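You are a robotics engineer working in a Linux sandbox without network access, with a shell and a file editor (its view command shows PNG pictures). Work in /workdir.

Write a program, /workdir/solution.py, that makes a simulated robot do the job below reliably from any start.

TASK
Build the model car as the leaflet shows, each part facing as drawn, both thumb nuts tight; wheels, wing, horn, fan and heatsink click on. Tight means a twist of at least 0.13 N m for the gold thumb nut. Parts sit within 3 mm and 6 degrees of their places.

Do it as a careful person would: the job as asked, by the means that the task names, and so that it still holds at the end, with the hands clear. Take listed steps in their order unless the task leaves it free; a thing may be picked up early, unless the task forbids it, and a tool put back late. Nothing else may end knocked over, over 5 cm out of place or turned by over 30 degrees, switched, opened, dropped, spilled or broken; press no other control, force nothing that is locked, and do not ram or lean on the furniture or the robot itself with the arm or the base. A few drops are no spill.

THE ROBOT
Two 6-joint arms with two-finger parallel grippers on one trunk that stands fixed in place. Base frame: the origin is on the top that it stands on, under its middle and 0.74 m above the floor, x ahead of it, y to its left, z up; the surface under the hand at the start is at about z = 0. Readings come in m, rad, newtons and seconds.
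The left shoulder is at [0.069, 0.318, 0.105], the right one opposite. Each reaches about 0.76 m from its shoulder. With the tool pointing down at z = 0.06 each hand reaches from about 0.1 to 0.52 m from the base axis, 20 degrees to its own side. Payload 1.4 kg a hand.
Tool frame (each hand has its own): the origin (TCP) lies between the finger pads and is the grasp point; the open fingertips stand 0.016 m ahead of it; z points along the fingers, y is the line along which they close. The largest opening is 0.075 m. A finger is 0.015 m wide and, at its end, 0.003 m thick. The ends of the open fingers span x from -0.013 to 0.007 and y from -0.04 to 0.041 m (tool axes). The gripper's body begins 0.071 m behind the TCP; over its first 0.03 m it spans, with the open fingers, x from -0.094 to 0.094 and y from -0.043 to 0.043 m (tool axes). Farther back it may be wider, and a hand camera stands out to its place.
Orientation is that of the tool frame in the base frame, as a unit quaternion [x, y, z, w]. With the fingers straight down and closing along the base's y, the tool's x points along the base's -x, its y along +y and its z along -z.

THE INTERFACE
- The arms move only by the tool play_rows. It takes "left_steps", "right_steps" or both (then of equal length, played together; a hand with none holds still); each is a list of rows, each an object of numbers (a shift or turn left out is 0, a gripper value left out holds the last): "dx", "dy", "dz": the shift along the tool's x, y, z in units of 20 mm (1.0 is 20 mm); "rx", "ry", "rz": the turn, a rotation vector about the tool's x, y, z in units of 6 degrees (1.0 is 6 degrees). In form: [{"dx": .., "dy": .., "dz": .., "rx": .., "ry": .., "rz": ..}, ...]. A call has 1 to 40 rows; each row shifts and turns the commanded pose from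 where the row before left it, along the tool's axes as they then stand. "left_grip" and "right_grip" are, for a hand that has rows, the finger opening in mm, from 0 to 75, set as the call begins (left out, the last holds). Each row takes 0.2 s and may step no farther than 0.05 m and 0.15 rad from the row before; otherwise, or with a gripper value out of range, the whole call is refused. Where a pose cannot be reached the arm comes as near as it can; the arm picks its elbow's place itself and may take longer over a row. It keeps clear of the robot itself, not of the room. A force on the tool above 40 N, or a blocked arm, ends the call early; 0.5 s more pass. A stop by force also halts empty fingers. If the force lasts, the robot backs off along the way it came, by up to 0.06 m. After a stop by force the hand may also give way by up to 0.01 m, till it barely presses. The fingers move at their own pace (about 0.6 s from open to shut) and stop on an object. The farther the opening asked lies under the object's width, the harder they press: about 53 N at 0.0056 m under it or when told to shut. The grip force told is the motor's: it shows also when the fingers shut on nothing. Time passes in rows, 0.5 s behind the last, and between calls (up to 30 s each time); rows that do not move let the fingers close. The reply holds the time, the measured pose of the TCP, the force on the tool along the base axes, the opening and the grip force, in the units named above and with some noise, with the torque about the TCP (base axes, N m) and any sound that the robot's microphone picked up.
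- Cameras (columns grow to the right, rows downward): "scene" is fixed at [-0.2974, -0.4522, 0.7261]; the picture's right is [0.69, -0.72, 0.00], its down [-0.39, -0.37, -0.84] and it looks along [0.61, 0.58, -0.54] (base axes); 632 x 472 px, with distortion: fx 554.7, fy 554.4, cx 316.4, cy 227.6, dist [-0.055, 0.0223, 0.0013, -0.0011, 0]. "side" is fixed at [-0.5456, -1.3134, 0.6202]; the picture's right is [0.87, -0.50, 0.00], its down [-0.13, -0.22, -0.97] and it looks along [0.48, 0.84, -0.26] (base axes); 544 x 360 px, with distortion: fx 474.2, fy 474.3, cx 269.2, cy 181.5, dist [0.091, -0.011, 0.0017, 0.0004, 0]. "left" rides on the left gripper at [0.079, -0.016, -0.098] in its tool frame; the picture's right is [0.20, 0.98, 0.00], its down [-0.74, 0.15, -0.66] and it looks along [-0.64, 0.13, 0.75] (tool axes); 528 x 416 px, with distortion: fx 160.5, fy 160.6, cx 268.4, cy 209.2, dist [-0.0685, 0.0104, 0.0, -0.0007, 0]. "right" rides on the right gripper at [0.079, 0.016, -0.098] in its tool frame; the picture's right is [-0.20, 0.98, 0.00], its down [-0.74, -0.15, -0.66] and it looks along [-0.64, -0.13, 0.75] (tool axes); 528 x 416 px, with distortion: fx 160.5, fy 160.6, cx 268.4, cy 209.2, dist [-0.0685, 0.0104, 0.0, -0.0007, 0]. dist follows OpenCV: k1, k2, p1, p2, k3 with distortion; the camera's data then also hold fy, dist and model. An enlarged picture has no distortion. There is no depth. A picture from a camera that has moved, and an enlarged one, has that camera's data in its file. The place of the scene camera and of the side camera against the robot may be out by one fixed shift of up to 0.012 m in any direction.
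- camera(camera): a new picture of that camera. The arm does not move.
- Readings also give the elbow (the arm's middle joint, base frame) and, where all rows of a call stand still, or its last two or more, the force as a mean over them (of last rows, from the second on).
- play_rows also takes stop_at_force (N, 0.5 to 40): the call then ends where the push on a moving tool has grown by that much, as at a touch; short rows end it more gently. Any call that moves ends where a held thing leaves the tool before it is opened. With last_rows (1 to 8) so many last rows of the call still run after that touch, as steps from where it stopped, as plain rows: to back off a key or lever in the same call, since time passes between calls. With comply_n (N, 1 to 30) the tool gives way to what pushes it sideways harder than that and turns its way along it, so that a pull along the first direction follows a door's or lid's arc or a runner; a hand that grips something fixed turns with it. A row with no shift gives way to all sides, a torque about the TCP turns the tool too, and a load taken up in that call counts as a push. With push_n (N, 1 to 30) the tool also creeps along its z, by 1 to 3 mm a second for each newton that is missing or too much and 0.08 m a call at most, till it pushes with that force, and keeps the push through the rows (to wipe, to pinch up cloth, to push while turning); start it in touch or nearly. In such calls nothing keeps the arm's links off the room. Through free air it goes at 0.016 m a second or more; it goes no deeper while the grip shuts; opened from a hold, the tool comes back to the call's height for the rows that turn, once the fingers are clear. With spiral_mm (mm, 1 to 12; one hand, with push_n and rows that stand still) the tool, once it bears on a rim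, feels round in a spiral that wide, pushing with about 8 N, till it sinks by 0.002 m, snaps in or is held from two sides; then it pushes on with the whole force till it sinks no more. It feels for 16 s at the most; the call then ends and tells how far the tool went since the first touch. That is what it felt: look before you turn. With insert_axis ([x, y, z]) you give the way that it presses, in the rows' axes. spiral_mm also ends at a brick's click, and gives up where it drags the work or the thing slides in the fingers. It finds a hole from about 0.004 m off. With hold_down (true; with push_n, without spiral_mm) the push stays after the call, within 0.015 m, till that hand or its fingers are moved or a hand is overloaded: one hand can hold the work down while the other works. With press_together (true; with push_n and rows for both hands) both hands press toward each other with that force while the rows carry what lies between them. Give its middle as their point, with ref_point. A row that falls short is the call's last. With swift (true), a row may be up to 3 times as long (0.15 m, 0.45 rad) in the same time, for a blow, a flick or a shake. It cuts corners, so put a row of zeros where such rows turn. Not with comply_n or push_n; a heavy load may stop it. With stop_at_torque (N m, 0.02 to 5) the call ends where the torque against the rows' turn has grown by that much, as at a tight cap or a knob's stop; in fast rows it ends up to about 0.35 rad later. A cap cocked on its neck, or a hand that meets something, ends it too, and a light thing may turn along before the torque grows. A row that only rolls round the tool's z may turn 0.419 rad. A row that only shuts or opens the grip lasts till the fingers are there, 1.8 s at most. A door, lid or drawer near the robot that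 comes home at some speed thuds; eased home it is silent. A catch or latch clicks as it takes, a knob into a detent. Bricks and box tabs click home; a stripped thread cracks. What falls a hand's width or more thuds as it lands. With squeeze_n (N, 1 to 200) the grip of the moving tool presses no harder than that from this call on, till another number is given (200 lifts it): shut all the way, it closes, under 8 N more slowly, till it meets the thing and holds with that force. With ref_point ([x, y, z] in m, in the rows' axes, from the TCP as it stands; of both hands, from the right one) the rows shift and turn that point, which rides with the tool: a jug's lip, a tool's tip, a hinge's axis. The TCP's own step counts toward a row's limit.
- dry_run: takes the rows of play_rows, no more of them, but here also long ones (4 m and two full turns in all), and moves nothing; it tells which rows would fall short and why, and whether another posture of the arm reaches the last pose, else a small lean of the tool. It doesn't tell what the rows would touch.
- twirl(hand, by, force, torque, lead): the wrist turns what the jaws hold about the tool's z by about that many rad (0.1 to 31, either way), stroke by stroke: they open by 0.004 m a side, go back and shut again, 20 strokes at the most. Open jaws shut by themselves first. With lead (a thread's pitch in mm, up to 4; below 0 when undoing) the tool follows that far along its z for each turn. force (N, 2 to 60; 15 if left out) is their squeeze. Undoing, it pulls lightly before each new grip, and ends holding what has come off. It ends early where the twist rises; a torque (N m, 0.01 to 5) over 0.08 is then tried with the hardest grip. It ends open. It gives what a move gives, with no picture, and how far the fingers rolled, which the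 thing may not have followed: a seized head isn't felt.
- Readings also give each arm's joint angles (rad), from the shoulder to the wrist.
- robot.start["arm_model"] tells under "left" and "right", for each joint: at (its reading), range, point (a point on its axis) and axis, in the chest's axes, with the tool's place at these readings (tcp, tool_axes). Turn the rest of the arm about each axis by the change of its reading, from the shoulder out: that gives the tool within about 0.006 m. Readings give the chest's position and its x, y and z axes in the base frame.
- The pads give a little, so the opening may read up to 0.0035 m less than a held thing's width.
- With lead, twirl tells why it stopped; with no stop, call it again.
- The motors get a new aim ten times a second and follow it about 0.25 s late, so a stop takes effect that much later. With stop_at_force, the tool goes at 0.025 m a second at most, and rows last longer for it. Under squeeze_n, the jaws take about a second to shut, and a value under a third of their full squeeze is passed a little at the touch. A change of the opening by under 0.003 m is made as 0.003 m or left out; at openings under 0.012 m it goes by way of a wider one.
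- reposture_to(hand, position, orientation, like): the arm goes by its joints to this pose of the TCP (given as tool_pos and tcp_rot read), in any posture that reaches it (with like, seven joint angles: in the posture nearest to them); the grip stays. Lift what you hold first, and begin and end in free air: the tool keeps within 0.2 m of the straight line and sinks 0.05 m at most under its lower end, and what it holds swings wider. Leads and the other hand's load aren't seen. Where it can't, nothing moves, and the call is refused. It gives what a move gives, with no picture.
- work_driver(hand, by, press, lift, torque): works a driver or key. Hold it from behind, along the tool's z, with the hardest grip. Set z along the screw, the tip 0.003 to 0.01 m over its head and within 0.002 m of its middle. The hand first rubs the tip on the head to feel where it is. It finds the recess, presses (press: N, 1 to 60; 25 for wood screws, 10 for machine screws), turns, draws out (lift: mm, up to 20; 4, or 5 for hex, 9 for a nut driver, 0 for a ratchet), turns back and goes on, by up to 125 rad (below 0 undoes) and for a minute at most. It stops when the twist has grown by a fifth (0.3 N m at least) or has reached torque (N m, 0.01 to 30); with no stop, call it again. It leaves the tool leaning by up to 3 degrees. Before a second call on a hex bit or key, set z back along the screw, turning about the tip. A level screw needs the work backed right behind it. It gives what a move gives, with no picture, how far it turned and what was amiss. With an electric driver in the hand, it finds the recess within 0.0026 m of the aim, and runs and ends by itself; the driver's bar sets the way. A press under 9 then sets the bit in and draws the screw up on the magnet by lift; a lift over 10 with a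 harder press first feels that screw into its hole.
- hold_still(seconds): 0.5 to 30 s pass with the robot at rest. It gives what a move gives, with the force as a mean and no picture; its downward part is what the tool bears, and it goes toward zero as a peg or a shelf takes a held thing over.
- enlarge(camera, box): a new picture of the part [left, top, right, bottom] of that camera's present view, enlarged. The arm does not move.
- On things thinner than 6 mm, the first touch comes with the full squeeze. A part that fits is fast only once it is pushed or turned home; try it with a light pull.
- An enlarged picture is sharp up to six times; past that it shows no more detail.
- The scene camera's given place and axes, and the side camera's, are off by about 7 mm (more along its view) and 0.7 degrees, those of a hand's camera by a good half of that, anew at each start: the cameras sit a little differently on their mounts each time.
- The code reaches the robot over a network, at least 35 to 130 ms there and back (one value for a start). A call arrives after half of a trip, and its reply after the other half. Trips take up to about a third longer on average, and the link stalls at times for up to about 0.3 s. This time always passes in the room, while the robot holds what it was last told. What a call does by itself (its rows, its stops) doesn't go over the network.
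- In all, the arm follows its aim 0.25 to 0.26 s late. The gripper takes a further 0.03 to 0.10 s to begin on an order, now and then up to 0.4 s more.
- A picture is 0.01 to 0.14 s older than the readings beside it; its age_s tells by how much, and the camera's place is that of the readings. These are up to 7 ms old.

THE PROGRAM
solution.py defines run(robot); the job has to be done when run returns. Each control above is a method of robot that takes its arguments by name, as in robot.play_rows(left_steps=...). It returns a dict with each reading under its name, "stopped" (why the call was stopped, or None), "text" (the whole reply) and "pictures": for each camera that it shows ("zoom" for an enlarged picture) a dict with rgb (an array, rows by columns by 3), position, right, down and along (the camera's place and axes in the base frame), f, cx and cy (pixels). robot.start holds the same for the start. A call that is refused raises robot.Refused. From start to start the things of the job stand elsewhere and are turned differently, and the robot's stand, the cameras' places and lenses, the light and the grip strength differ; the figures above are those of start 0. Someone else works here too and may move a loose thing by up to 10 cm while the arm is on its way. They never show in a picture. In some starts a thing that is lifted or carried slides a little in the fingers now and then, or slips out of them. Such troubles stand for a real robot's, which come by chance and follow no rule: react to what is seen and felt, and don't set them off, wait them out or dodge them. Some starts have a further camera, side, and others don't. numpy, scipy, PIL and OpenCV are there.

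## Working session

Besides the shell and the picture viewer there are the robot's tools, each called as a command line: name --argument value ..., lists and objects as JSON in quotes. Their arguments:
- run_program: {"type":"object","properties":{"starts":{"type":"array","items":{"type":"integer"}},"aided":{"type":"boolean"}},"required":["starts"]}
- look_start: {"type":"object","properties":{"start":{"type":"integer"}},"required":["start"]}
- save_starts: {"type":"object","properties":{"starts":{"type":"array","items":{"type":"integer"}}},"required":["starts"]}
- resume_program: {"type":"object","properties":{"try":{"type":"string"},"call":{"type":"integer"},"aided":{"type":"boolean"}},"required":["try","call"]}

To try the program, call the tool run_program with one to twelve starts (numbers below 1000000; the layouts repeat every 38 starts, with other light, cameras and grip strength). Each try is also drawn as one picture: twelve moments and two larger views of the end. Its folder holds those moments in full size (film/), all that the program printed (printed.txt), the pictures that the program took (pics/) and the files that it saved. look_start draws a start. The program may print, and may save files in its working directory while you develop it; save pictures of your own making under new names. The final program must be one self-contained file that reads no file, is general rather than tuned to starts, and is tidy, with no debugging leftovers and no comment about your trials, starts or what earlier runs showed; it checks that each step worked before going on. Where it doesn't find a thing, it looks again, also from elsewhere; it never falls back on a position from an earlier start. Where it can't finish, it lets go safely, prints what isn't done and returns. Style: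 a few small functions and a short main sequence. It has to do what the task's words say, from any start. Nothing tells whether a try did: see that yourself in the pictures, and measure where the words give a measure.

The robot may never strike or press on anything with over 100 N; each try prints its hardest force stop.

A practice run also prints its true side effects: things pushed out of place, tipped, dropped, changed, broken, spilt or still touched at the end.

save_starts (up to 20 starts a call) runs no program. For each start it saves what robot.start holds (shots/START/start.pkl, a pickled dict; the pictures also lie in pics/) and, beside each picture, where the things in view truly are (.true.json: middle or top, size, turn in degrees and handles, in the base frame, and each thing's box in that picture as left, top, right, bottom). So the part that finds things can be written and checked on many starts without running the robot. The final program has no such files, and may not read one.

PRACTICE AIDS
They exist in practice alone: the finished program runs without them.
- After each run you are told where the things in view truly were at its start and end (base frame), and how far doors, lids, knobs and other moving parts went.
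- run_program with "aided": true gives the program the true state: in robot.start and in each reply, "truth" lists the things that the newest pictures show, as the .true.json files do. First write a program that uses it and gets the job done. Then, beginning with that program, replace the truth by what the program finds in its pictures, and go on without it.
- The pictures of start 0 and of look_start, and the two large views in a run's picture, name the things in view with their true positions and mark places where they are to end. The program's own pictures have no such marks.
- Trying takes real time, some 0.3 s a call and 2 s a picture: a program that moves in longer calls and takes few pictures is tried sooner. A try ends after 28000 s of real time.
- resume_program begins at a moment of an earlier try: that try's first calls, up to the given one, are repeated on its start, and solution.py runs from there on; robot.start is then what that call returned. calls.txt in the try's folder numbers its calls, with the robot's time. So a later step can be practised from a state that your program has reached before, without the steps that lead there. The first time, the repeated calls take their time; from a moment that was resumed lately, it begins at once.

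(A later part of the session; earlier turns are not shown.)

```bash
cd /workdir/dev; cat src/90_handle*
```

```text
# ---------------------------------------------------------------- taking and placing

CLICKING = 7, 13, 17, 21, 25, 29, 33, 36  # N
TIGHT = 0.22  # N m at the wrist: the 0.13 asked for, and the joint's own friction
Touch = namedtuple("Touch", "cost arm spot tip posture")


def look_in_rack(cell, arm, part):
    """A thin rod shows too little of its distance, so its rack is found first."""
    picture = arm.picture(part.slot[:3, 3] + 0.6 * part.body.middle, 80)
    others = [entry for entry in cell.view(arm) if entry[0] is not ROD_RACK]
    cell.rod_rack, _, share = fit(picture, ROD_RACK, cell.rod_rack, spread(3, 3, 1, 0.3, 0.3, 0.6), others, (4, 2, 1))
    log("  rack", share, carry(cell.rod_rack, [part.slot[:3, 3]])[0] - part.slot[:3, 3])  #DEV
    return picture, [cell.rod_rack @ part.slot @ turn("x", lean) for lean in rad([0, 3])], spread(0.4, 0.4, 0.2, 2, 2, 0.1)


def look_at(cell, arm, part):
    """Finds a part anew in a close picture. Tells whether it did."""
    if outside(part.middle[None], CHASSIS.low, CHASSIS.high)[0] < 50:
        cell.sight(arm, arm.picture(part.middle * (0.6, 0.9, 1), 130))
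    if part.racked and part.thin:
        picture, guesses, doubt = look_in_rack(cell, arm, part)
    else:
        picture, doubt = arm.picture(part.middle, part.frame), spread(3, 3, 2, 0.4, 0.4, 3)
        guesses = [part.pose] + [pose for _, pose in search(picture, part.body, [part.pose], 10, cell.view(arm, part))]
    others = cell.view(arm, part)
    bare_bench(picture, others)
    fits = [fit(picture, part.body, guess, doubt, others, (3, 2, 1)) for guess in guesses]
    found = [(share * likeness(picture, part, pose, others), pose) for pose, _, share in fits]
    if not part.racked:
        found.append(recognise(picture, part, part.middle, 10, others, -0.03))
    match, pose = max(found, key=lambda entry: entry[0])
    log("  look", part.name, np.array([f[0] for f in found]), step_of(inv(part.pose) @ pose) * DEG, "at", step_of(pose) * DEG); show("look " + part.name, picture, part.body, pose, others)  #DEV
    shown = showing(picture, part, part.pose, others)[2]
    if match > 0.2 * min(1, 0.4 + shown) and shown > 0.15:
        part.pose = min(pose @ part.folds, key=lambda folded: gap(folded, part.pose)[1])
        return True
    if shown > 0.5 and not part.racked:
        part.lose(part.middle)
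        raise Trouble(f"the {part.name} is not where it was")
    return False


def look_in_hand(cell, arm, doubt, picture=None):
    """Finds how the hand holds its load; if that isn't as it was, the load may have slid between the fingers.
    Gives the share of its edges that were found."""
    part, into_part = arm.load, adjoint(arm.grasp)
    picture = picture or arm.picture(carry(arm.tool @ inv(arm.grasp), [part.body.middle])[0], part.frame)
    tool, others = picture.pose @ inv(arm.mount), cell.view(arm, part)

    def trial(slip, doubt):
        return fit(picture, part.body, tool @ slip @ inv(arm.grasp), into_part @ doubt @ into_part.T, others, (4, 2, 1))[::2]

    pose, share = trial(HERE, doubt)
    for needed, reaches, angles, askew in (0.6, (-4, 0, 4), (-10, 0, 10), 0.5), (0.33, (-9, 0, 9), (-40, -22, 0, 22, 40), 4):
        if share < needed:
            slips = [shift(x, 0, z) @ turn("y", rad(angle)) for x in reaches for z in (*reaches, 2 * reaches[2]) for angle in angles]
            slid = max((trial(slip, spread(3, 0.3, 3, askew, 6, askew)) for slip in slips), key=lambda result: result[1])
            log("  slid?", share, slid[1], step_of(inv(tool) @ slid[0] @ arm.grasp) * DEG)  #DEV
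            pose, share = slid if slid[1] > max(0.45, share + 0.15) else (pose, share)
    if arm.felt:
        ray = (pose - picture.pose)[:3, 3]
        pose = shift(*arm.felt * unit(ray) - ray) @ pose
    log("  in hand", share, step_of(inv(tool) @ pose @ arm.grasp) * DEG); show("hand " + part.name, picture, part.body, pose, others)  #DEV
    if share > 0.3:
        arm.grasp = inv(pose) @ tool
    return share


def reach_round(cell, part, hold):
    """Puts the open fingers round a part, with two looks at it on the way. Tells whether it was seen."""
    arm, part.pose, backs, tool = hold.arm, hold.pose, shift(z=-np.arange(0, 34, 3)), hold.pose @ hold.grasp

    def room(scene, opening):
        return arm.room(arm.joints(part.pose @ hold.grasp @ backs, -0.02), scene, opening).min(1)

    def look():
        seen = look_at(cell, arm, part)
        if max(gap(part.pose, hold.pose)) > 14 or not room(cell.scene(arm, part)[1:], opening).min() > -0.5:
            log("  moved", np.array(gap(part.pose, hold.pose)), room(cell.scene(arm, part)[1:], opening).min())  #DEV
            raise Trouble(f"the {part.name} doesn't lie as it seemed to")
        return seen

    opening = max(np.minimum(hold.width + np.array([24, 18, 13, 8]), 75), key=lambda wide: min(4, room(cell.scene(arm, part)[1:], wide).min()))
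    clear = np.min([room([(part.body, part.pose)], max(0, hold.width + more)) for more in (-12, -4, 4)], 0) > 4
    near = hold.grasp @ backs[np.argmax(clear) if clear.any() else -1]
    cell.approach(arm, tool @ backs[-1], -tool[:3, 2], opening)
    seen = look()
    arm.ease(part.pose @ near)
    seen |= look()
    arm.settle(part.pose @ near, 1.2, 4, tool[:3, 2])
    arm.ease(part.pose @ hold.grasp)
    return seen


def check_hold(cell, arm, hold):
    """Makes sure that the load is in the hand about as planned; one taken askew may have turned any way."""
    part, pose = arm.load, arm.tool @ inv(arm.grasp)
    if hold.skew and pose[2, 3] < 10:
        middle = carry(pose, [part.body.middle])[0]
        picture, others = arm.picture(middle, part.frame + 8), cell.view(arm, part)
        bare_bench(picture, others)
        match, found = recognise(picture, part, middle, 14, others)
        log("  askew", match, step_of(inv(pose) @ found) * DEG if match else "", hold.skew * 57.3); show("askew", picture, part.body if match else None, found, others)  #DEV
        arm.grasp = inv(found) @ arm.tool if match > 0.2 else arm.grasp
    share = look_in_hand(cell, arm, spread(1.5, 0.5, 1.5, 0.7, 2, 0.7))
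    far, turned = gap(arm.grasp, hold.grasp)
    if 0 < share < 0.2 or (not hold.skew and (far > 11 or turned > 20)):
        arm.shunned.append(hold.pose @ hold.grasp)
        raise Trouble(f"the {part.name} sits badly in the fingers")


def pick(cell, part, hold):
    """Takes a part off the bench. The closing fingers square it up and bring it to their middle."""
    arm, seen = hold.arm, reach_round(cell, part, hold)
    opening = arm.opening
    arm.grip(0)
    log("  gripped", arm.width, "of", hold.width, "opening", opening, (arm.tool - part.pose @ hold.grasp)[:3, 3])  #DEV
    if not (part.widths.min() if hold.skew else hold.width) - 4 < arm.width < hold.width + 2:
        arm.grip(opening)
        arm.shunned.append(hold.pose @ hold.grasp)
        if not (seen and part.racked):
            part.lose(part.middle)
        raise Trouble(f"the fingers missed the {part.name}")
    arm.grasp = hold.grasp @ motion(step_of(inv(part.pose @ hold.grasp) @ arm.tool) * (1, 0, 1, 0, 1, 0))
    arm.load, arm.held, arm.felt, part.placed, start = part, arm.width, None, False, arm.tool
    for offset in hold.way[1:-1]:
        arm.ease(shift(*offset) @ start)
    if hold.skew or len(hold.way) > 2:
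        check_hold(cell, arm, hold)
    arm.slide(shift(*hold.way[-1]) @ start)
    check_hold(cell, arm, hold)


def creep(arm, direction, force, **options):
    """Creeps along a direction of the world till the tool pushes with that force."""
    ahead = links(arm.line(shift(*direction) @ arm.tool, 10)[-1])[3]
    axis = unit((inv(arm.command) @ (ahead - links(arm.posture)[3]))[:3, 3])
    before = arm.tool  #DEV
    arm.play([solve(arm.command)] * 3, push_n=force, insert_axis=list(axis), **options)
    log("  crept", force, options, "moved", (arm.tool - before)[:3, 3], "F", arm.reply[arm.name + "_contact_force"])  #DEV


def press(arm, point, direction, forces):
    """Presses with one force after the other, till something snaps in or the hand slips away; then eases off."""
    start = arm.tool
    for force in forces:
        ran, moved = arm.bear(point, force * direction), (arm.tool - start)[:3, 3]
        log("  bore", force, "moved", moved, gap(arm.tool, start)[1], "F", arm.reply[arm.name + "_contact_force"])  #DEV
        if arm.snapped or not ran or moved @ direction > 6 + 0.25 * force or norm(np.cross(moved, direction)) > 3 + 0.2 * force:
            break
    while force > 8:
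        force = max(4, force - 12)
        arm.bear(point, force * direction)


def measure(cell, arm, target):
    """Looks at the load and the car in one picture; tells how the load lies off a pose."""
    if gap(arm.command, arm.reading)[0] > 3 or norm(arm.reply[arm.name + "_contact_force"]) > 7:
        arm.restate(arm.reading)
    picture = arm.picture(target[:3, 3] + target[:3, 2] * arm.load.entry, 70)
    cell.sight(arm, picture)
    look_in_hand(cell, arm, spread(0.7, 0.3, 0.7, 0.5, 1, 0.5), picture)
    return step_of(inv(target) @ arm.tool @ inv(arm.grasp))


def look_from_aside(cell, arm, part):
    """Takes the camera to where it sees a part from another side."""
    point = np.r_[part.middle[:2], carry(part.pose, part.body.corners)[:, 2].max() + 1]

    def bearing(q):
        return unit((arm.frames(q)[3] @ arm.mount)[:3, 3] - point)

    before = bearing(arm.q)
    cell.withdraw(arm, UP)
    views = [q for q, seen in cell.viewpoints(arm, point[None], (110, 190), 0) if seen[0]]
    for q in sorted(views, key=lambda q: 10 * max(0.6, bearing(q) @ before) + norm(q - arm.q))[:3]:
        with suppress(Trouble):
            return cell.travel(arm, q)


def match_views(part, views, pose, doubt):
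    """Fits a part to several pictures. Gives how well it then matches them all, its pose, and the share of its edges found."""
    for picture, others in views:
        pose, told, _ = fit(picture, part.body, pose, doubt, others, (3, 2, 1))
        doubt = inv(inv(doubt) + told)
    shares = [fit(picture, part.body, pose, JITTER, others, (1,))[2] for picture, others in views]
    return sum(share * (0.05 + likeness(picture, part, pose, others)) for share, (picture, others) in zip(shares, views)), pose, max(shares)


def inspect(cell, arm, part, height):
    """Finds how a part that has been let go lies off its seat; from a second side too, unless it is down to that height."""
    views, seat = [], min(part.seat @ part.folds, key=lambda folded: gap(folded, part.pose)[1])
    trials = [(guess, spread(0.7, 0.7, 3, 2, 2, 2), 1) for guess in (part.pose, seat, seat @ shift(z=part.entry / 2))]
    trials += [(seat, spread(0.7, 0.7, 0.7, 1, 1, 1.5), 1.1)] * (part.fastening != "thread")
    for again in False, True:
        if again:
            look_from_aside(cell, arm, part)
        picture = arm.picture(part.middle, 70)
        cell.sight(arm, picture)
        views.insert(0, (picture, cell.view(arm, part)))
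        bare_bench(*views[0])
        results = [(benefit, *match_views(part, views, guess, doubt)) for guess, doubt, benefit in trials]
        _, _, pose, share = max(results, key=lambda result: result[0] * result[1])
        off = step_of(inv(seat) @ pose)
        log("  INSPECT", part.name, np.array([f[1] for f in results]), share, off * DEG); show("seated " + part.name, picture, part.body, pose, views[0][1])  #DEV
        if share > 0.25 and norm(off[:2]) < 2.5 and off[2] < height and norm(off[3:5]) < rad(10 if part.fastening else 4):
            break
    if share < 0.25:
        part.lose(part.middle)
        raise Trouble(f"the {part.name} is not on its seat")
    part.pose = pose
    return off


def bring(cell, arm, target, rise):
    cell.withdraw(arm, (0, 0, 1))
    cell.approach(arm, shift(*rise) @ target @ arm.grasp, unit(rise))


def let_go(arm, opening):
    part, arm.load = arm.load, None
    part.pose = arm.tool @ inv(arm.grasp)
    arm.grip(opening)
    arm.restate(arm.reading)


def set_down(cell, hold):
    """Puts the load on the bench."""
    arm, rise = hold.arm, hold.way[-1] - hold.way[-2]
    target = shift(*hold.way[-2]) @ (hold.pose @ hold.grasp @ inv(arm.grasp) if hold.skew else hold.pose)
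    bring(cell, arm, target, rise)
    arm.slide(shift(z=4) @ target @ arm.grasp)
    creep(arm, -UP, 3)
    let_go(arm, arm.width + 12)
    cell.back_off(arm)


def line_up(cell, arm, target):
    """Brings the load by sight to just short of where it meets the car."""
    for height, within in (arm.load.entry + 6, 1.5), (arm.load.entry + 2, 0.5):
        measure(cell, arm, target)
        arm.slide(target @ shift(z=height) @ arm.grasp, 5)
        arm.settle(target @ shift(z=height) @ arm.grasp, within, free=target[:3, 2])


def feel_depth(cell, arm, target):
    """A picture tells well in which direction the load lies, but not how far off. So it is set on the brim of its seat,
    where its height is known."""
    part, arm.felt = arm.load, None
    for side in 4, -4:
        brim = shift(*side * unit(arm.tool[:3, 1] * (1, 1, 0))) @ target
        line_up(cell, arm, brim)
        arm.slide(brim @ shift(z=part.entry - 5) @ arm.grasp, 2)
        press(arm, brim[:3, 3], -UP, [3])
        off = measure(cell, arm, target)
        ray = (arm.tool @ inv(arm.grasp) - arm.tool @ arm.mount)[:3, 3]
        further = (part.entry - off[2]) / min(-0.1, unit(ray)[2])
        log("  felt", off[:3], "further", further, "ray", unit(ray))  #DEV
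        arm.restate(arm.reading)
        arm.slide(shift(z=part.entry + 7 - off[2]) @ arm.tool, 4)
        if abs(part.entry - off[2]) < 4.5:
            arm.felt = norm(ray) + further if unit(ray)[2] < -0.35 else None
            return


def engage(cell, arm, target):
    """Lines the load up over its seat and lowers it till it has entered."""
    part, up = arm.load, target[:3, 2]
    for attempt in range(3):
        if attempt >= part.sighted:
            feel_depth(cell, arm, target)
        line_up(cell, arm, target)
        log("  aligned", step_of(inv(target) @ arm.tool @ inv(arm.grasp)) * DEG)  #DEV
        arm.slide(target @ shift(z=part.entry - 1.5) @ arm.grasp, 2)
        arm.settle(target @ shift(z=part.entry - 1.5) @ arm.grasp, 0.7, 3, up)
        log("  entering", step_of(inv(target) @ arm.tool @ inv(arm.grasp)) * DEG)  #DEV
        arm.slide(target @ shift(z=max(part.entry - 7, part.drop - 1)) @ arm.grasp, 2)
        for forces in [5], [7, 10], None:
            if forces:
                press(arm, target[:3, 3], -up, forces)
            else:
                creep(arm, -up, 5, spiral_mm=3)
            off = measure(cell, arm, target)
            log("  pushed", off * DEG)  #DEV
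            if arm.snapped or (off[2] < part.caught and norm(off[:2]) < (2.6 if arm.felt else 4)):
                return
            if norm(off[:2]) > 4:
                break
        arm.restate(arm.reading)
        arm.slide(shift(*up * (part.entry + 8 - off[2])) @ arm.tool)
    raise Trouble(f"the {part.name} doesn't enter its seat")
< truncated lines 293-304 >
...cell.busy), arm, spot, tip, q)] if room > 1.5 else []
    return sorted(choices, key=lambda choice: choice.cost)


def touch(cell, choices):
    """Brings shut fingertips to just over a spot, in the first of these ways. Gives the arm."""
    if not choices:
        raise Trouble("the hands can't get at a place to press")
    _, arm, spot, tip, _ = choices[0]
    log("  touch", arm.name, spot[:3, 3], np.degrees(np.arccos(-tip[2, 2])), choices[0].cost)  #DEV
    cell.approach(arm, spot @ shift(z=12) @ tip, spot[:3, 2], 0)
    cell.sight(arm, arm.picture(spot[:3, 3], 90))
    arm.slide(spot @ shift(z=6) @ tip, 4)
    arm.settle(spot @ shift(z=6) @ tip, 1, 4, spot[:3, 2])
    return arm


def counterholds(cell, spot):
    """The ways for the left hand to hold the front of the car down that leave the right one room to get at a spot."""
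    (left, right), found = cell.arms, []
    choices = touches(cell, [left], [shift(-25, 80, DECK), shift(0, 140, DECK), shift(-28, 25, DECK + 28), shift(31, 14, DECK + 17)])
    others = touches(cell, [right], [spot])[:60]
    for choice in choices[:300] if others else ():
        rooms = right.room(np.array([other.posture for other in others]), list(zip(LIMBS, left.frames(choice.posture))), 0).min(1)
        if rooms.max() > 4:
            found.append(choice._replace(cost=choice.cost + min(other.cost + 40 / room for other, room in zip(others, rooms) if room > 4)))
    return sorted(found, key=lambda choice: choice.cost)


def lift_off(cell, arm, up):
    arm.restate(arm.reading)
    arm.slide(shift(*15 * up) @ arm.tool)
    cell.withdraw(arm, up)


def fingertip(arm):
    return carry(arm.tool, [(3.5, 0, 16)])[0]


def poke(cell, part):
    """Presses a part home with a fingertip; behind the stand, the left hand keeps the car from tipping. Tells whether it clicked."""
    (left, right), up = cell.arms, part.seat[:3, 2]
    spot, tipping = part.seat @ shift(z=2.5 if part.name == "wing" else part.body.high[2]), part.seat[1, 3] < STAND_END and part.fastening
    cell.withdraw(cell.busy, up)
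    if tipping:
        left.holding = touch(cell, counterholds(cell, spot)).q
        for force in 4, 10, 20:
            left.bear(fingertip(left), -force * UP)
    try:
        arm = touch(cell, touches(cell, [right] if tipping else cell.arms, [spot]))
        arm.slide(shift(*-5 * up) @ arm.tool, 3)
        press(arm, fingertip(arm), -up, CLICKING if part.fastening else (5, 10))
        lift_off(cell, arm, up)
    finally:
        if tipping:
            left.bear(fingertip(left), -8 * UP)
            lift_off(cell, left, UP)
            left.holding = left.q
            with suppress(Trouble):
                cell.travel(right, HOME)
            left.holding, cell.busy = None, left
    return arm.snapped


def pinch_pose(cell, part):
    """The arm and the pose for a pinch: the outer finger slants so that its tip, not its blade, meets the wheel."""
    out, choices = part.seat[0, 2], []
    grids = np.meshgrid(rad(np.arange(-90, 91, 3)), rad([90, -90]), rad([13, 10, 7, 4, 1]), [-2.5, 0, 2.5])
    leans, flips, slants, asides = (np.ravel(grid) for grid in grids)
    tools = (shift(out * 47, part.seat[1, 3], AXLE) @ turn("x", leans) @ shift(z=3.8) @ turn("y", np.pi + out * slants)
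             @ shift(-24.5 * out) @ turn("z", flips) @ shift(asides - 3, 0, -16))
    for arm in cell.arms:
        postures = arm.joints(tools @ shift(z=[[-2], [-12], [-24]]))
        fine = ~np.isnan(postures).any((0, 2))
        rooms = arm.room(postures[:, fine], cell.scene(arm), 56).min((0, 2))
        costs = tools[fine, 2, 2] + 4 / np.maximum(rooms, 0.01) + strain(postures[0, fine]) + np.abs(asides[fine]) / 4 + 60 * (slants[fine] - rad(10)) ** 2
        choices += [(cost + (arm is not cell.busy), arm, tool) for cost, tool in zip(costs, tools[fine]) if cost < 20]
    if not choices:
        raise Trouble("the hands can't get round the wheel")
    _, arm, tool = min(choices, key=lambda choice: choice[0])
    log("  pinch", arm.name, len(choices), _, tool[:3, 2], np.degrees(arm.joints(tool)))  #DEV
    return arm, tool


def pinch(cell, part):
    """Squeezes a wheel home between one finger on its hub and the other behind the axle's mount. Tells whether it clicked."""
    cell.withdraw(cell.busy, part.seat[:3, 2])
    arm, tool = pinch_pose(cell, part)
    cell.approach(arm, tool @ shift(z=-24), -tool[:3, 2], 56)
    for height in 24, 10:
        cell.sight(arm, arm.picture(part.seat[:3, 3], 120))
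        arm.slide(tool @ shift(z=-height), 6)
        arm.settle(tool @ shift(z=-height), 0.8, 4, tool[:3, 2])
    arm.slide(tool @ shift(z=1.5), 3)
    arm.settle(tool, 0.8, 2, (0, 0, 0))
    log("  at", (arm.tool - tool)[:3, 3]); show("pinch", arm.picture(part.seat[:3, 3], 70))  #DEV
    arm.grip(0)
    log("  pinched", arm.width, (arm.tool - tool)[:3, 3], arm.reply[arm.name + "_grasp_force"]); show("pinch", arm.picture(part.seat[:3, 3], 70))  #DEV
    arm.grip(56)
    arm.slide(tool @ shift(z=-24))
    cell.withdraw(arm, -tool[:3, 2])
    return arm.snapped


def ring(cell, arm, part, height):
    """Postures that turn the hand clockwise round a nut that far over its seat, as far as the wrist goes."""
    postures = arm.joints(part.seat @ turn("z", -rad(np.arange(0, 720, 6))) @ shift(z=height + 19) @ turn("y", np.pi) @ shift(-1))
    fine = np.abs(postures[:, 5]) < rad(108)
    fine[fine] = arm.room(postures[fine], cell.scene(arm, part)[2:], 30).min(1) > 0
    run = max(np.split(np.arange(len(fine)), np.flatnonzero(np.diff(fine)) + 1), key=lambda run: fine[run].sum())
    return postures[run[fine[run]]]


def wind_back(arm, postures):
    nearest = np.abs(postures[:, 5] - arm.q[5]).argmin()
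    arm.slide(arm.frames(postures[nearest])[3])
    arm.play(postures[nearest::-1])


def screw(cell, part):
    """Runs a nut down with light strokes, then turns it with a firm grip till the wrist bears well over the twist asked for."""
    height = (inv(part.seat) @ part.pose)[2, 3]
    arm = max(cell.arms, key=lambda arm: min(len(ring(cell, arm, part, level)) for level in (0, height)) + 7 * (arm is cell.busy))

    def arc(height):
        postures = ring(cell, arm, part, height)
        if len(postures) < 8:
            raise Trouble("there is no room to turn the thumb nut")
        return postures

    cell.withdraw(cell.busy, UP)
    cell.approach(arm, arm.frames(arc(height)[0])[3], UP, 31)
    for stroke in range(22):
        postures = arc(height)
        wind_back(arm, postures)
        arm.settle(arm.frames(postures[0])[3], 0.7, 3)
        height, twists = inspect(cell, arm, part, 15)[2], []
        firm = height < 0.45 or stroke > 12
        postures = arc(height - (0.3 if height < 5 else 3))
        arm.grip(0, squeeze_n=50 if firm else 20)
        for chunk in postures[1:, None] if firm else [postures[1:]]:
            ran = arm.play(chunk)
            twists.append(-np.dot(arm.reply[arm.name + "_ft_torque"], arm.reading[:3, 2]))
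            if not ran or sum(twists[-4:]) / 4 > TIGHT or norm((arm.tool - part.seat)[:2, 3]) > 5:
                break
        log("  stroke", stroke, firm, np.array(twists), arm.width)  #DEV
        arm.restate(arm.reading)
        arm.grip(31, squeeze_n=200)
        tight = firm and sum(twists[-4:]) / 4 > TIGHT
        if tight:
            break
    lift_off(cell, arm, UP)
    return tight


def mount(cell, hold):
    """Puts the load on its seat, and clicks it in if that can be done without letting go. Behind the stand the push
    slants toward it, lest the car tips."""
    arm, part, target = hold.arm, hold.arm.load, hold.pose
    bring(cell, arm, target, hold.way[-1])
    checkpoint(cell, "over " + part.name)  #DEV
    engage(cell, arm, target)
    if part.fastening == "click" and not arm.snapped:
        overhang = max(0, STAND_END - target[1, 3])
        press(arm, target[:3, 3], unit(np.array([0, overhang / 150, -1])), CLICKING[:4] if overhang else CLICKING)
    let_go(arm, arm.width + 7)
    part.placed, part.fast = True, arm.snapped
    cell.withdraw(arm, -arm.tool[:3, 2])
    checkpoint(cell, "placed " + part.name)  #DEV


def secure(cell, part):
    """Checks a part that has been put on its seat; presses, pinches or screws it home if it isn't yet."""
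    height = part.entry if part.fastening else 6 if part.thin else 2.3
    off = np.zeros(6) if part.fast else inspect(cell, cell.busy, part, height)
    astray, tilt = norm(off[:2]), np.degrees(norm(off[3:5]))
    if astray > 3.5 or off[2] > part.entry + 1.5 or tilt > 14:
        part.placed = False
        raise Trouble(f"the {part.name} has missed its seat")
    if part.fast or (not part.fastening and off[2] < height and tilt < 4.5):
        part.fitted, part.pose = True, min(part.seat @ part.folds, key=lambda folded: gap(folded, part.pose)[1])
        cell.withdraw(cell.busy, part.seat[:3, 2])
        log("FITTED", part.name)  #DEV
    else:
        part.fast = dict(thread=screw, pinch=pinch).get(part.fastening, poke)(cell, part)


def move(cell, part, aside):
    """Carries a part to its seat or to a better place; if that fails twice, back to where it lay."""
    start, end = sound_plan(cell, part, aside)
    pick(cell, part, start)
    for hold in end, end, start:
        try:
            return mount(cell, hold) if hold.seated else set_down(cell, hold)
        except Trouble as trouble:
            if not hold.arm.load or hold is start:
                raise
            log("TROUBLE", trouble); checkpoint(cell, "trouble")  #DEV
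            print(trouble)
            hold.arm.shunned.append(hold.pose @ hold.grasp)


def drag(cell, part, push, arm, tool):
    """Presses lightly on a part with shut fingers and draws it along the bench."""
    cell.approach(arm, shift(z=20) @ tool, UP, 0)
    before = part.middle
    look_at(cell, arm, part)
    if norm(part.middle - before) > 12:
        raise Trouble(f"the {part.name} has been moved")
    tool, force = shift(*part.middle - before) @ tool, 2 * unit(push) - 5 * UP
    arm.slide(shift(z=2) @ tool, 5)
    arm.settle(shift(z=2) @ tool, 1, 4)
    arm.slide(shift(z=-7) @ arm.tool, 2)
    arm.bear(fingertip(arm), -5 * UP)
    log("  pressed", (arm.tool - tool)[:3, 3]); show("drag", arm.picture(part.middle, 60))  #DEV
    arm.play([arm.loaded(q, (3.5, 0, 16), force) for q in arm.line(shift(*push) @ arm.tool, 4)])
    log("  dragged", (arm.tool - tool)[:3, 3], push); show("drag", arm.picture(part.middle + push, 60))  #DEV
    part.pose = shift(*(arm.tool - tool)[:2, 3]) @ part.pose
    arm.bear(fingertip(arm), -2 * UP)
    lift_off(cell, arm, UP)


def rake(cell, part, push, start, end):
    """Pushes a part along the bench with the edge of the strap, and puts the strap back."""
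    arm, target = start.arm, end.pose
    cell.make_way(arm)
    pick(cell, cell.strap, start)
    try:
        bring(cell, arm, shift(*end.way[-2]) @ target, end.way[-1] - end.way[-2])
        cell.sight(arm, arm.picture(part.middle, 130))
        for k, offset in enumerate([*end.way[-2::-1], *end.way[1:]]):
            arm.slide(shift(*offset) @ target @ arm.grasp, 6)
            if k < 2:
                arm.settle(shift(*offset) @ target @ arm.grasp, 1.5, 3, (0, 0, 0))
            if k < 3: log("  rake", k, step_of(inv(shift(*offset) @ target) @ arm.tool @ inv(arm.grasp)) * DEG); show("rake", arm.picture(part.middle, 110), cell.strap.body, arm.tool @ inv(arm.grasp), cell.view(arm, cell.strap))  #DEV
        part.pose = shift(*push) @ part.pose
    finally:
        if arm.load:
            set_down(cell, start)


def dislodge(cell, part, aside):
    """Shifts a part that is hard to get at: by a grasp askew, under a fingertip, or with the strap."""
    part.find_grasps(SKEWS if len(part.folds) < 5 else [0], 6)
    try:
        cost, shoves = grasp_cost(cell, part), []
        if cost > HARD + 6 and part.pose[2, 3] == 0:
            shoves = [(drag, *plan_drag(cell, part))] + ([] if cell.strap.placed else [(rake, *plan_stroke(cell, part, cell.strap))])
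        shove, effort, *details = min(shoves, key=lambda entry: entry[1], default=(None, np.inf))
        log("  dislodge", part.name, cost, effort)  #DEV
        if effort >= 2 * cost:
            return move(cell, part, aside)
        shove(cell, part, *details)
        part.lose(part.middle)
    finally:
        part.find_grasps([0], 12)


def recover(cell):
    """Lowers what the hand still holds till it rests on something, lets go, and draws back."""
    arm, part = cell.busy, cell.busy.load
    if part:
        with suppress(Trouble):
            tools = shift(z=-np.arange(0, 400, 3)) @ arm.tool
            rooms = arm.room(arm.joints(tools, -0.02), cell.scene(arm), arm.width, arm.cargo()).min(1)
            arm.slide(tools[np.argmin(rooms > 3)])
            creep(arm, -UP, 3)
    if arm.load:
        let_go(arm, arm.width + 12)
    with suppress(Trouble):
        cell.back_off(arm)
    if part and part.pose is not None and not part.racked:
        part.lose(part.middle)


def persist(cell, part, aside):
    """Takes the steps that a part needs, one after the other, till it is seen or heard to be fitted; or, ahead of its
    turn, till it lies within easy reach."""
    patience = 9 if aside else 20
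    while patience > 0 and not part.fitted:
        try:
            patience -= 1
            if part.pose is None:
                survey(cell, [part], part.lost_at)
            if part.placed:
                secure(cell, part)
            elif not part.racked and hemmed_in(cell, part):
                checkpoint(cell, "hard " + part.name)  #DEV
                dislodge(cell, part, aside)
            elif aside:
                return
            else:
                move(cell, part, aside)
        except Trouble as trouble:
            log("TROUBLE", trouble); checkpoint(cell, "trouble")  #DEV
            print(trouble)
            patience -= 8 * isinstance(trouble, Impasse)
            recover(cell)


def install(cell, part):
    """Fits a part. Before the car is begun, and before the strap goes onto it, moves aside what would be hard to get at later."""
    if part in (cell.parts[0], cell.strap):
        for later in cell.parts:
            if later.slot is None and not later.fitted and (later.pose is not None or part is cell.strap):
                persist(cell, later, True)
    for arm in cell.arms:
        arm.allow_for_play()
        arm.snapped = False
    persist(cell, part, False)
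    checkpoint(cell, "done " + part.name)  #DEV
    return part.fitted


def run(robot):
    cell = Cell(robot)
    try:
        get_bearings(cell)
        survey(cell, cell.parts)
        checkpoint(cell, "survey")  #DEV
        for part in cell.parts:
            if not install(cell, part):
                break
    except Trouble as trouble:
        print(trouble)
    for arm in cell.arms:
        cell.make_way(arm)
    missing = [part.name for part in cell.parts if not part.fitted]
    print("Not fitted: " + ", ".join(missing) if missing else "The car is built.")
```

```bash
cd /workdir/dev; sed -n 290,306p src/90_handle*; cat src/80_plan*
```

```text
        arm.restate(arm.reading)
        arm.slide(shift(*up * (part.entry + 8 - off[2])) @ arm.tool)
    raise Trouble(f"the {part.name} doesn't enter its seat")


def touches(cell, arms, spots):
    """The ways to bring shut fingertips onto these spots, each a pose with z pointing out of a surface; the best first."""
    (tips, tilts), choices = fingertips(range(0, 80, 15), range(0, 360, 30)), []
    for arm, spot in itertools.product(arms, spots):
        postures = arm.joints(spot @ shift(z=[[4], [10], [20]]) @ tips)
        fine = ~np.isnan(postures).any((0, 2))
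        rooms = arm.room(postures[:, fine], cell.scene(arm), 0)
        rooms[..., HAND_BALLS[:, 2].clip(0).nonzero()[0]] += 6
        for room, q, tilt, tip in zip(rooms.min((0, 2)), postures[0, fine], tilts[fine], tips[fine]):
            choices += [Touch(4 * tilt + 15 / room + strain(q) + (arm is not cell.busy), arm, spot, tip, q)] if room > 1.5 else []
    return sorted(choices, key=lambda choice: choice.cost)

# ---------------------------------------------------------------- choosing grasps

HARD = 14  # the cost from which a grasp is too tight to rely on
SKEWS = 0, -15, 15, -30, 30, -45, 45, 90
Hold = namedtuple("Hold", "arm pose grasp width skew way seated")  # one end of a move


def strain(q):
    """The cost of postures near the ends of the joints' ranges."""
    return 5 * np.exp((0.04 - np.minimum(q - LOWEST, HIGHEST - q)) / 0.06).sum(-1)


def hand_costs(arm, scene, tools, openings, way, wanted=True, backs=(0,)):
    """What it costs the hand to follow a way (shifts) from each of these poses, and to draw back so far; infinite where it can't."""
    costs, openings = np.where(wanted, np.zeros(tools.shape[:-2]), np.inf), np.broadcast_to(openings, tools.shape[:-2])
    for offset, back in itertools.product(along(np.array(way, float), 12), backs):
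        live = np.isfinite(costs)
        if not live.any():
            break
        q = arm.joints(shift(*offset) @ tools[live] @ shift(z=-back))
        cost, fine = np.full(len(q), np.inf), ~np.isnan(q[:, 0])
        if fine.any():
            room = arm.room(q[fine], scene, openings[live][fine])
            room = (room - np.where(np.arange(room.shape[1]) < arm.balls[:, 4].nonzero()[0].size, 0, 2)).min(1)
            cost[fine] = np.where(room > 0.5, 6 / (np.abs(room) + 0.3) + strain(q[fine]), np.inf)
        costs[live] = np.maximum(costs[live], cost)
    for tool in arm.shunned:
        far, turned = gap(tools, tool)
        costs += 25 * np.exp(-(far / 20) ** 2 - (turned / 20) ** 2)
    return costs


class Stop:
    """A pose of a part, and what each grasp costs there. The open hand comes and goes along its fingers; the part leaves or
    arrives by the best of some ways (shifts from that pose)."""

    def __init__(self, cell, arm, part, pose, ways, slack, wanted=True):
        self.arm, self.part, self.pose, self.ways = arm, part, pose, [np.array(way, float) for way in ways]
        scene, tools = cell.scene(arm, part), pose @ part.folds[:, None] @ part.grasps
        empty = hand_costs(arm, scene, tools, np.minimum(part.widths + slack, 75), ways[0][:1], wanted, (0, 11, 22, 33) if slack else (0,))
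        self.table = np.array([np.maximum(empty, hand_costs(arm, scene, tools, part.widths, way, np.isfinite(empty))) + norm(way[1, :2]) / 40
                               for way in self.ways])
        self.costs = self.table.min((0, 1))

    def hold(self, number):
        part, (way, fold) = self.part, np.unravel_index(self.table[..., number].argmin(), self.table.shape[:2])
        return Hold(self.arm, self.pose @ part.folds[fold], part.grasps[number], part.widths[number], part.skews[number], self.ways[way],
                    self.pose is part.seat)


def along(way, spacing):
    return np.concatenate([way[:1]] + [np.linspace(a, b, 2 + int(norm(b - a) / spacing))[1:] for a, b in zip(way, way[1:])])


def ways_out(cell, part):
    """The ways by which a part can be taken off the bench: straight up, or else first sideways."""
    scene, skin, ways = cell.scene(cell.arms[0], part)[1:], carry(part.pose, part.skin), []
    now = clearance(scene, skin, 0).min()

    def room(*leg):
        return clearance(scene, skin + along(np.array(leg), 5)[:, None], 0).min()

    if part.racked or room(0 * UP, 38 * UP) > min(4, now - 0.5):
        return [[0 * UP, 38 * UP]]
    for side in turn("z", rad(range(0, 360, 20)))[:, :3, 0]:
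        for out in np.outer(range(10, 130, 10), side) + 2 * UP:
            if room(out - 10 * side, out) < min(2, now - 0.5):
                break
            if room(out, out + 38 * UP) > 6:
                ways.append([0 * UP, out, out + 38 * UP])
                break
    return sorted(ways, key=lambda way: norm(way[1]))[:9]


def cheapest(part, starts, ends):
    """The best of all moves between these stops: its cost, and its two ends."""
    moves = [(start.costs + end.costs + part.awkward, start, end) for start in starts for end in ends if start.arm is end.arm]
    moves = [(costs.min(), start.hold(costs.argmin()), end.hold(costs.argmin())) for costs, start, end in moves]
    return min(moves, key=lambda move: move[0], default=(np.inf,))


def departures(cell, part):
    if part.pose[2, 3] < 6 and part.pose[2, 2] > 0.95 and not part.racked:
        part.pose = shift(*part.pose[:2, 3]) @ turn("z", np.arctan2(part.pose[1, 0], part.pose[0, 0]))
    ways = ways_out(cell, part)
    return [Stop(cell, arm, part, part.pose, ways, 8) for arm in cell.arms if ways]


def grasp_cost(cell, part):
    return min([(stop.costs + part.awkward).min() for stop in departures(cell, part)], default=np.inf)


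def hemmed_in(cell, part):
    """Whether a part will be hard to get at, once the parts before it are on the car."""
    earlier = {other: other.pose for other in cell.parts[:cell.parts.index(part)]}
    for other in earlier:
        other.pose = other.seat
    cost = grasp_cost(cell, part)
    for other in earlier:
        other.pose = earlier[other]
    return cost > HARD


def discomfort(cell, scene, skin):
    """How badly a thing would lie for the hands: too far off, too near an arm's foot, hemmed in, or under the deck."""
    reach = min(norm(skin.mean(0)[:2] - arm.base[:2, 3]) for arm in cell.arms)
    return max(0, reach - 430, 220 - reach) / 4 + 45 - clearance(scene, np.r_[skin, skin * (1, 1, 0) + DECK * UP], 0, 45.0).min()


def outlets(cell, part, *without):
    """Straight pushes along the bench after which a part lies better; the best first, each with how badly it still lies."""
    scene, skin, found = cell.scene(cell.arms[0], part, *without)[1:], carry(part.pose, part.skin), []
    least, now = min(3, clearance(scene, skin, 0).min() - 0.5), discomfort(cell, scene, skin)
    for direction in turn("z", rad(np.arange(0, 360, 15)))[:, :3, 0]:
        best = now
        for push in np.outer(range(20, 141, 20), direction):
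            if clearance(scene, np.r_[skin + push - 10 * direction, skin + push], 0).min() < least:
                break
            cost = discomfort(cell, scene, skin + push) + norm(push) / 20
            if cost < best - 3:
                best = cost
                found.append((cost, push))
    return sorted(found, key=lambda outlet: outlet[0])


def strokes(cell, part, strap):
    """Ways to push a part along the bench with the strap's edge or end: the cost, the push, the strap's last pose, and its way."""
    scene, skin = cell.scene(cell.arms[0], part, strap)[1:], carry(part.pose, part.skin)
    stances = [(8 * abs(slant) + 60 / beyond, slant, shift(-14, side * (69 - beyond)), (0, side, 0))
               for slant, side, beyond in itertools.product(rad([0, -22, 22]), (1, -1), (8, 16, 35))]
    stances.append((14, 0, shift(-74) @ turn("z", np.pi / 2), (-1, 0, 0)))
    for (cost, push), (clumsy, slant, stance, out) in itertools.product(outlets(cell, part, strap), stances):
        frame = shift(*part.middle[:2], 4) @ turn("z", np.arctan2(push[1], push[0]) + slant)
        pose = frame @ shift(carry(inv(frame), skin)[:, 0].min()) @ stance
        blade, end = carry(pose, strap.skin[strap.skin[:, 2] < 1]), push + 5 * unit(push)
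        for entry in np.outer([0, 40, 80, 120], frame[:3, :3] @ out):
            way = np.array([end, 0 * end, entry, entry + 45 * UP])
            if all(clearance(scene, blade + along(leg, 8)[:, None], 0).min() > 2 for leg in (way[2:], way[:3])):
                yield cost + clumsy + norm(entry) / 40, push, shift(*end) @ pose, way - end
                break


def plan_stroke(cell, part, strap):
    """The best stroke of the strap against a part: its cost, the push, and the strap's move from where it lies."""
    starts, best = departures(cell, strap), (np.inf,)
    for cost, push, pose, way in sorted(strokes(cell, part, strap), key=lambda stroke: stroke[0]):
        if cost + 6 > best[0]:
            break
        ends = [Stop(cell, start.arm, strap, pose, [way], 0, np.isfinite(start.costs)) for start in starts]
        effort, *move = cheapest(strap, starts, ends)
        best = min(best, (cost + effort, push, *move), key=lambda entry: entry[0])
    if np.isfinite(best[0]): log("  stroke", part.name, best[2].arm.name, best[0], "push", best[1], "entry", best[3].way[2] - best[3].way[1], "grasp", best[2].grasp[:3, 3], "along", best[3].pose[:3, 1] @ unit(best[1]))  #DEV
    return best


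def fingertips(tilts, spins=(0,)):
    """Poses of the shut hand with the lowest corner of its fingertips at the origin; and how far each leans."""
    rolls, tilts, spins = (rad(np.ravel(grid)) for grid in np.meshgrid(np.arange(0, 360, 15), tilts, spins))
    turns = turn("z", rolls) @ turn("y", np.pi + tilts) @ turn("z", spins)
    corners = np.array([3, 0, 16]) - np.array([4, 2.9, 0]) * np.sign(turns[:, 2, :3].round(3))
    distinct = (tilts > 0) | (spins == 0)
    return (turns @ shift(*-corners.T))[distinct], tilts[distinct]


def plan_drag(cell, part):
    """The best way to draw a part along under a fingertip: its cost, the push, the arm, and its first pose."""
    (tips, tilts), best = fingertips([0, 15, 30, 42, 54, 66], range(0, 360, 20)), (np.inf,)
    half, height = np.minimum(part.body.high, -part.body.low)[:2], 50 - cast([(part.body, HERE)], np.array([0, 2, 50]), -UP[None])[0][0]
    tools = shift(*part.pose[:2, 3], height + 2) @ tips
    for arm in cell.arms:
        scene = cell.scene(arm, part)
        live = np.isfinite(hand_costs(arm, scene, tools, 0, [(0, 0, 0), (0, 0, 20)]))
        for cost, push in outlets(cell, part):
            trail = -unit(push) * min(10, 1 / np.abs(unit(push) @ part.pose[:3, :2] / half).max() - 5)
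            costs = cost + 12 * height / half.min() + 2 * tilts + hand_costs(arm, scene, shift(*trail) @ tools, 0, [push + 20 * UP, push, 0 * UP], live)
            best = min(best, (costs.min(), push, arm, shift(*trail) @ tools[costs.argmin()]), key=lambda entry: entry[0])
            if cost + 3 + 12 * height / half.min() > best[0]:
                break
    if np.isfinite(best[0]): log("  drag", part.name, best[2].name, best[0], "push", best[1], "z", best[3][:3, 2])  #DEV
    return best


def plan(cell, part, aside):
    """The next move for a part: to its seat if its turn has come and that goes well with one grasp, or else to a better place."""
    starts = departures(cell, part)
    way = np.outer([part.drop, part.entry + 14], part.seat[:3, 2])
    ends = [Stop(cell, arm, part, part.seat, [way], 5, part.final) for arm in cell.arms]
    best = cheapest(part, starts, ends)
    ideal = min((end.costs + part.awkward).min() for end in ends)
    total, draw = np.inf if aside else best[0], cell.random.normal
    log("  direct", part.name, best[0], "ideal", ideal, np.array([min((s.costs + part.awkward).min() for s in starts if s.arm is a) for a in cell.arms if starts]))  #DEV
    for attempt in range(400 * np.isfinite(ideal)):
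        if total < ideal + 6 + attempt / 12 and (attempt == 0 or attempt > 25):
            break
        spot = cell.mounts @ shift(draw(290, 90), cell.random.choice([-230, 0, 0, 230]) + draw(0, 90))
        pose = spot @ turn("z", cell.random.uniform(0, 2 * np.pi)) @ shift(*-part.body.middle[:2])
        if abs(pose[0, 3] + 40) > 330 or clearance(cell.scene(cell.arms[0], part)[1:], carry(pose, part.skin), 0, 30.0).min() < 30:
            continue
        stops = [Stop(cell, arm, part, pose, [[0 * UP, 30 * UP]], 14,
                      np.isfinite([stop.costs for stop in starts + ends if stop.arm is arm]).any(0)) for arm in cell.arms]
        move = cheapest(part, starts, stops)
        if move[0] / 2 + cheapest(part, stops, ends)[0] + 3 < total:
            total, best = move[0] / 2 + cheapest(part, stops, ends)[0] + 3, move
    if not np.isfinite(total):
        raise Impasse(f"no grasp takes the {part.name} to its seat")
    log("  plan", part.name, best[1].arm.name, "total", total, "seat" if best[2].seated else best[2].pose[:2, 3], "way", best[1].way[-1], "width", best[1].width, "tilt", np.degrees(np.arccos(-best[1].grasp[2, 2])), "skew", best[1].skew * 57.3, "cost", best[0])  #DEV
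    return best[1:]


def sound_plan(cell, part, aside):
    """A move at both ends of which the robot's guard lets the hand be."""
    for _ in range(6):
        start, end = plan(cell, part, aside)
        cell.make_way(start.arm)
        barred = [hold.pose @ hold.grasp for hold in (start, end) if not hold.arm.allows(hold.pose @ hold.grasp)]
        if not barred:
            return start, end
        log("  barred")  #DEV
        start.arm.shunned += barred
    raise Trouble(f"the hands can't get at the {part.name}")
```

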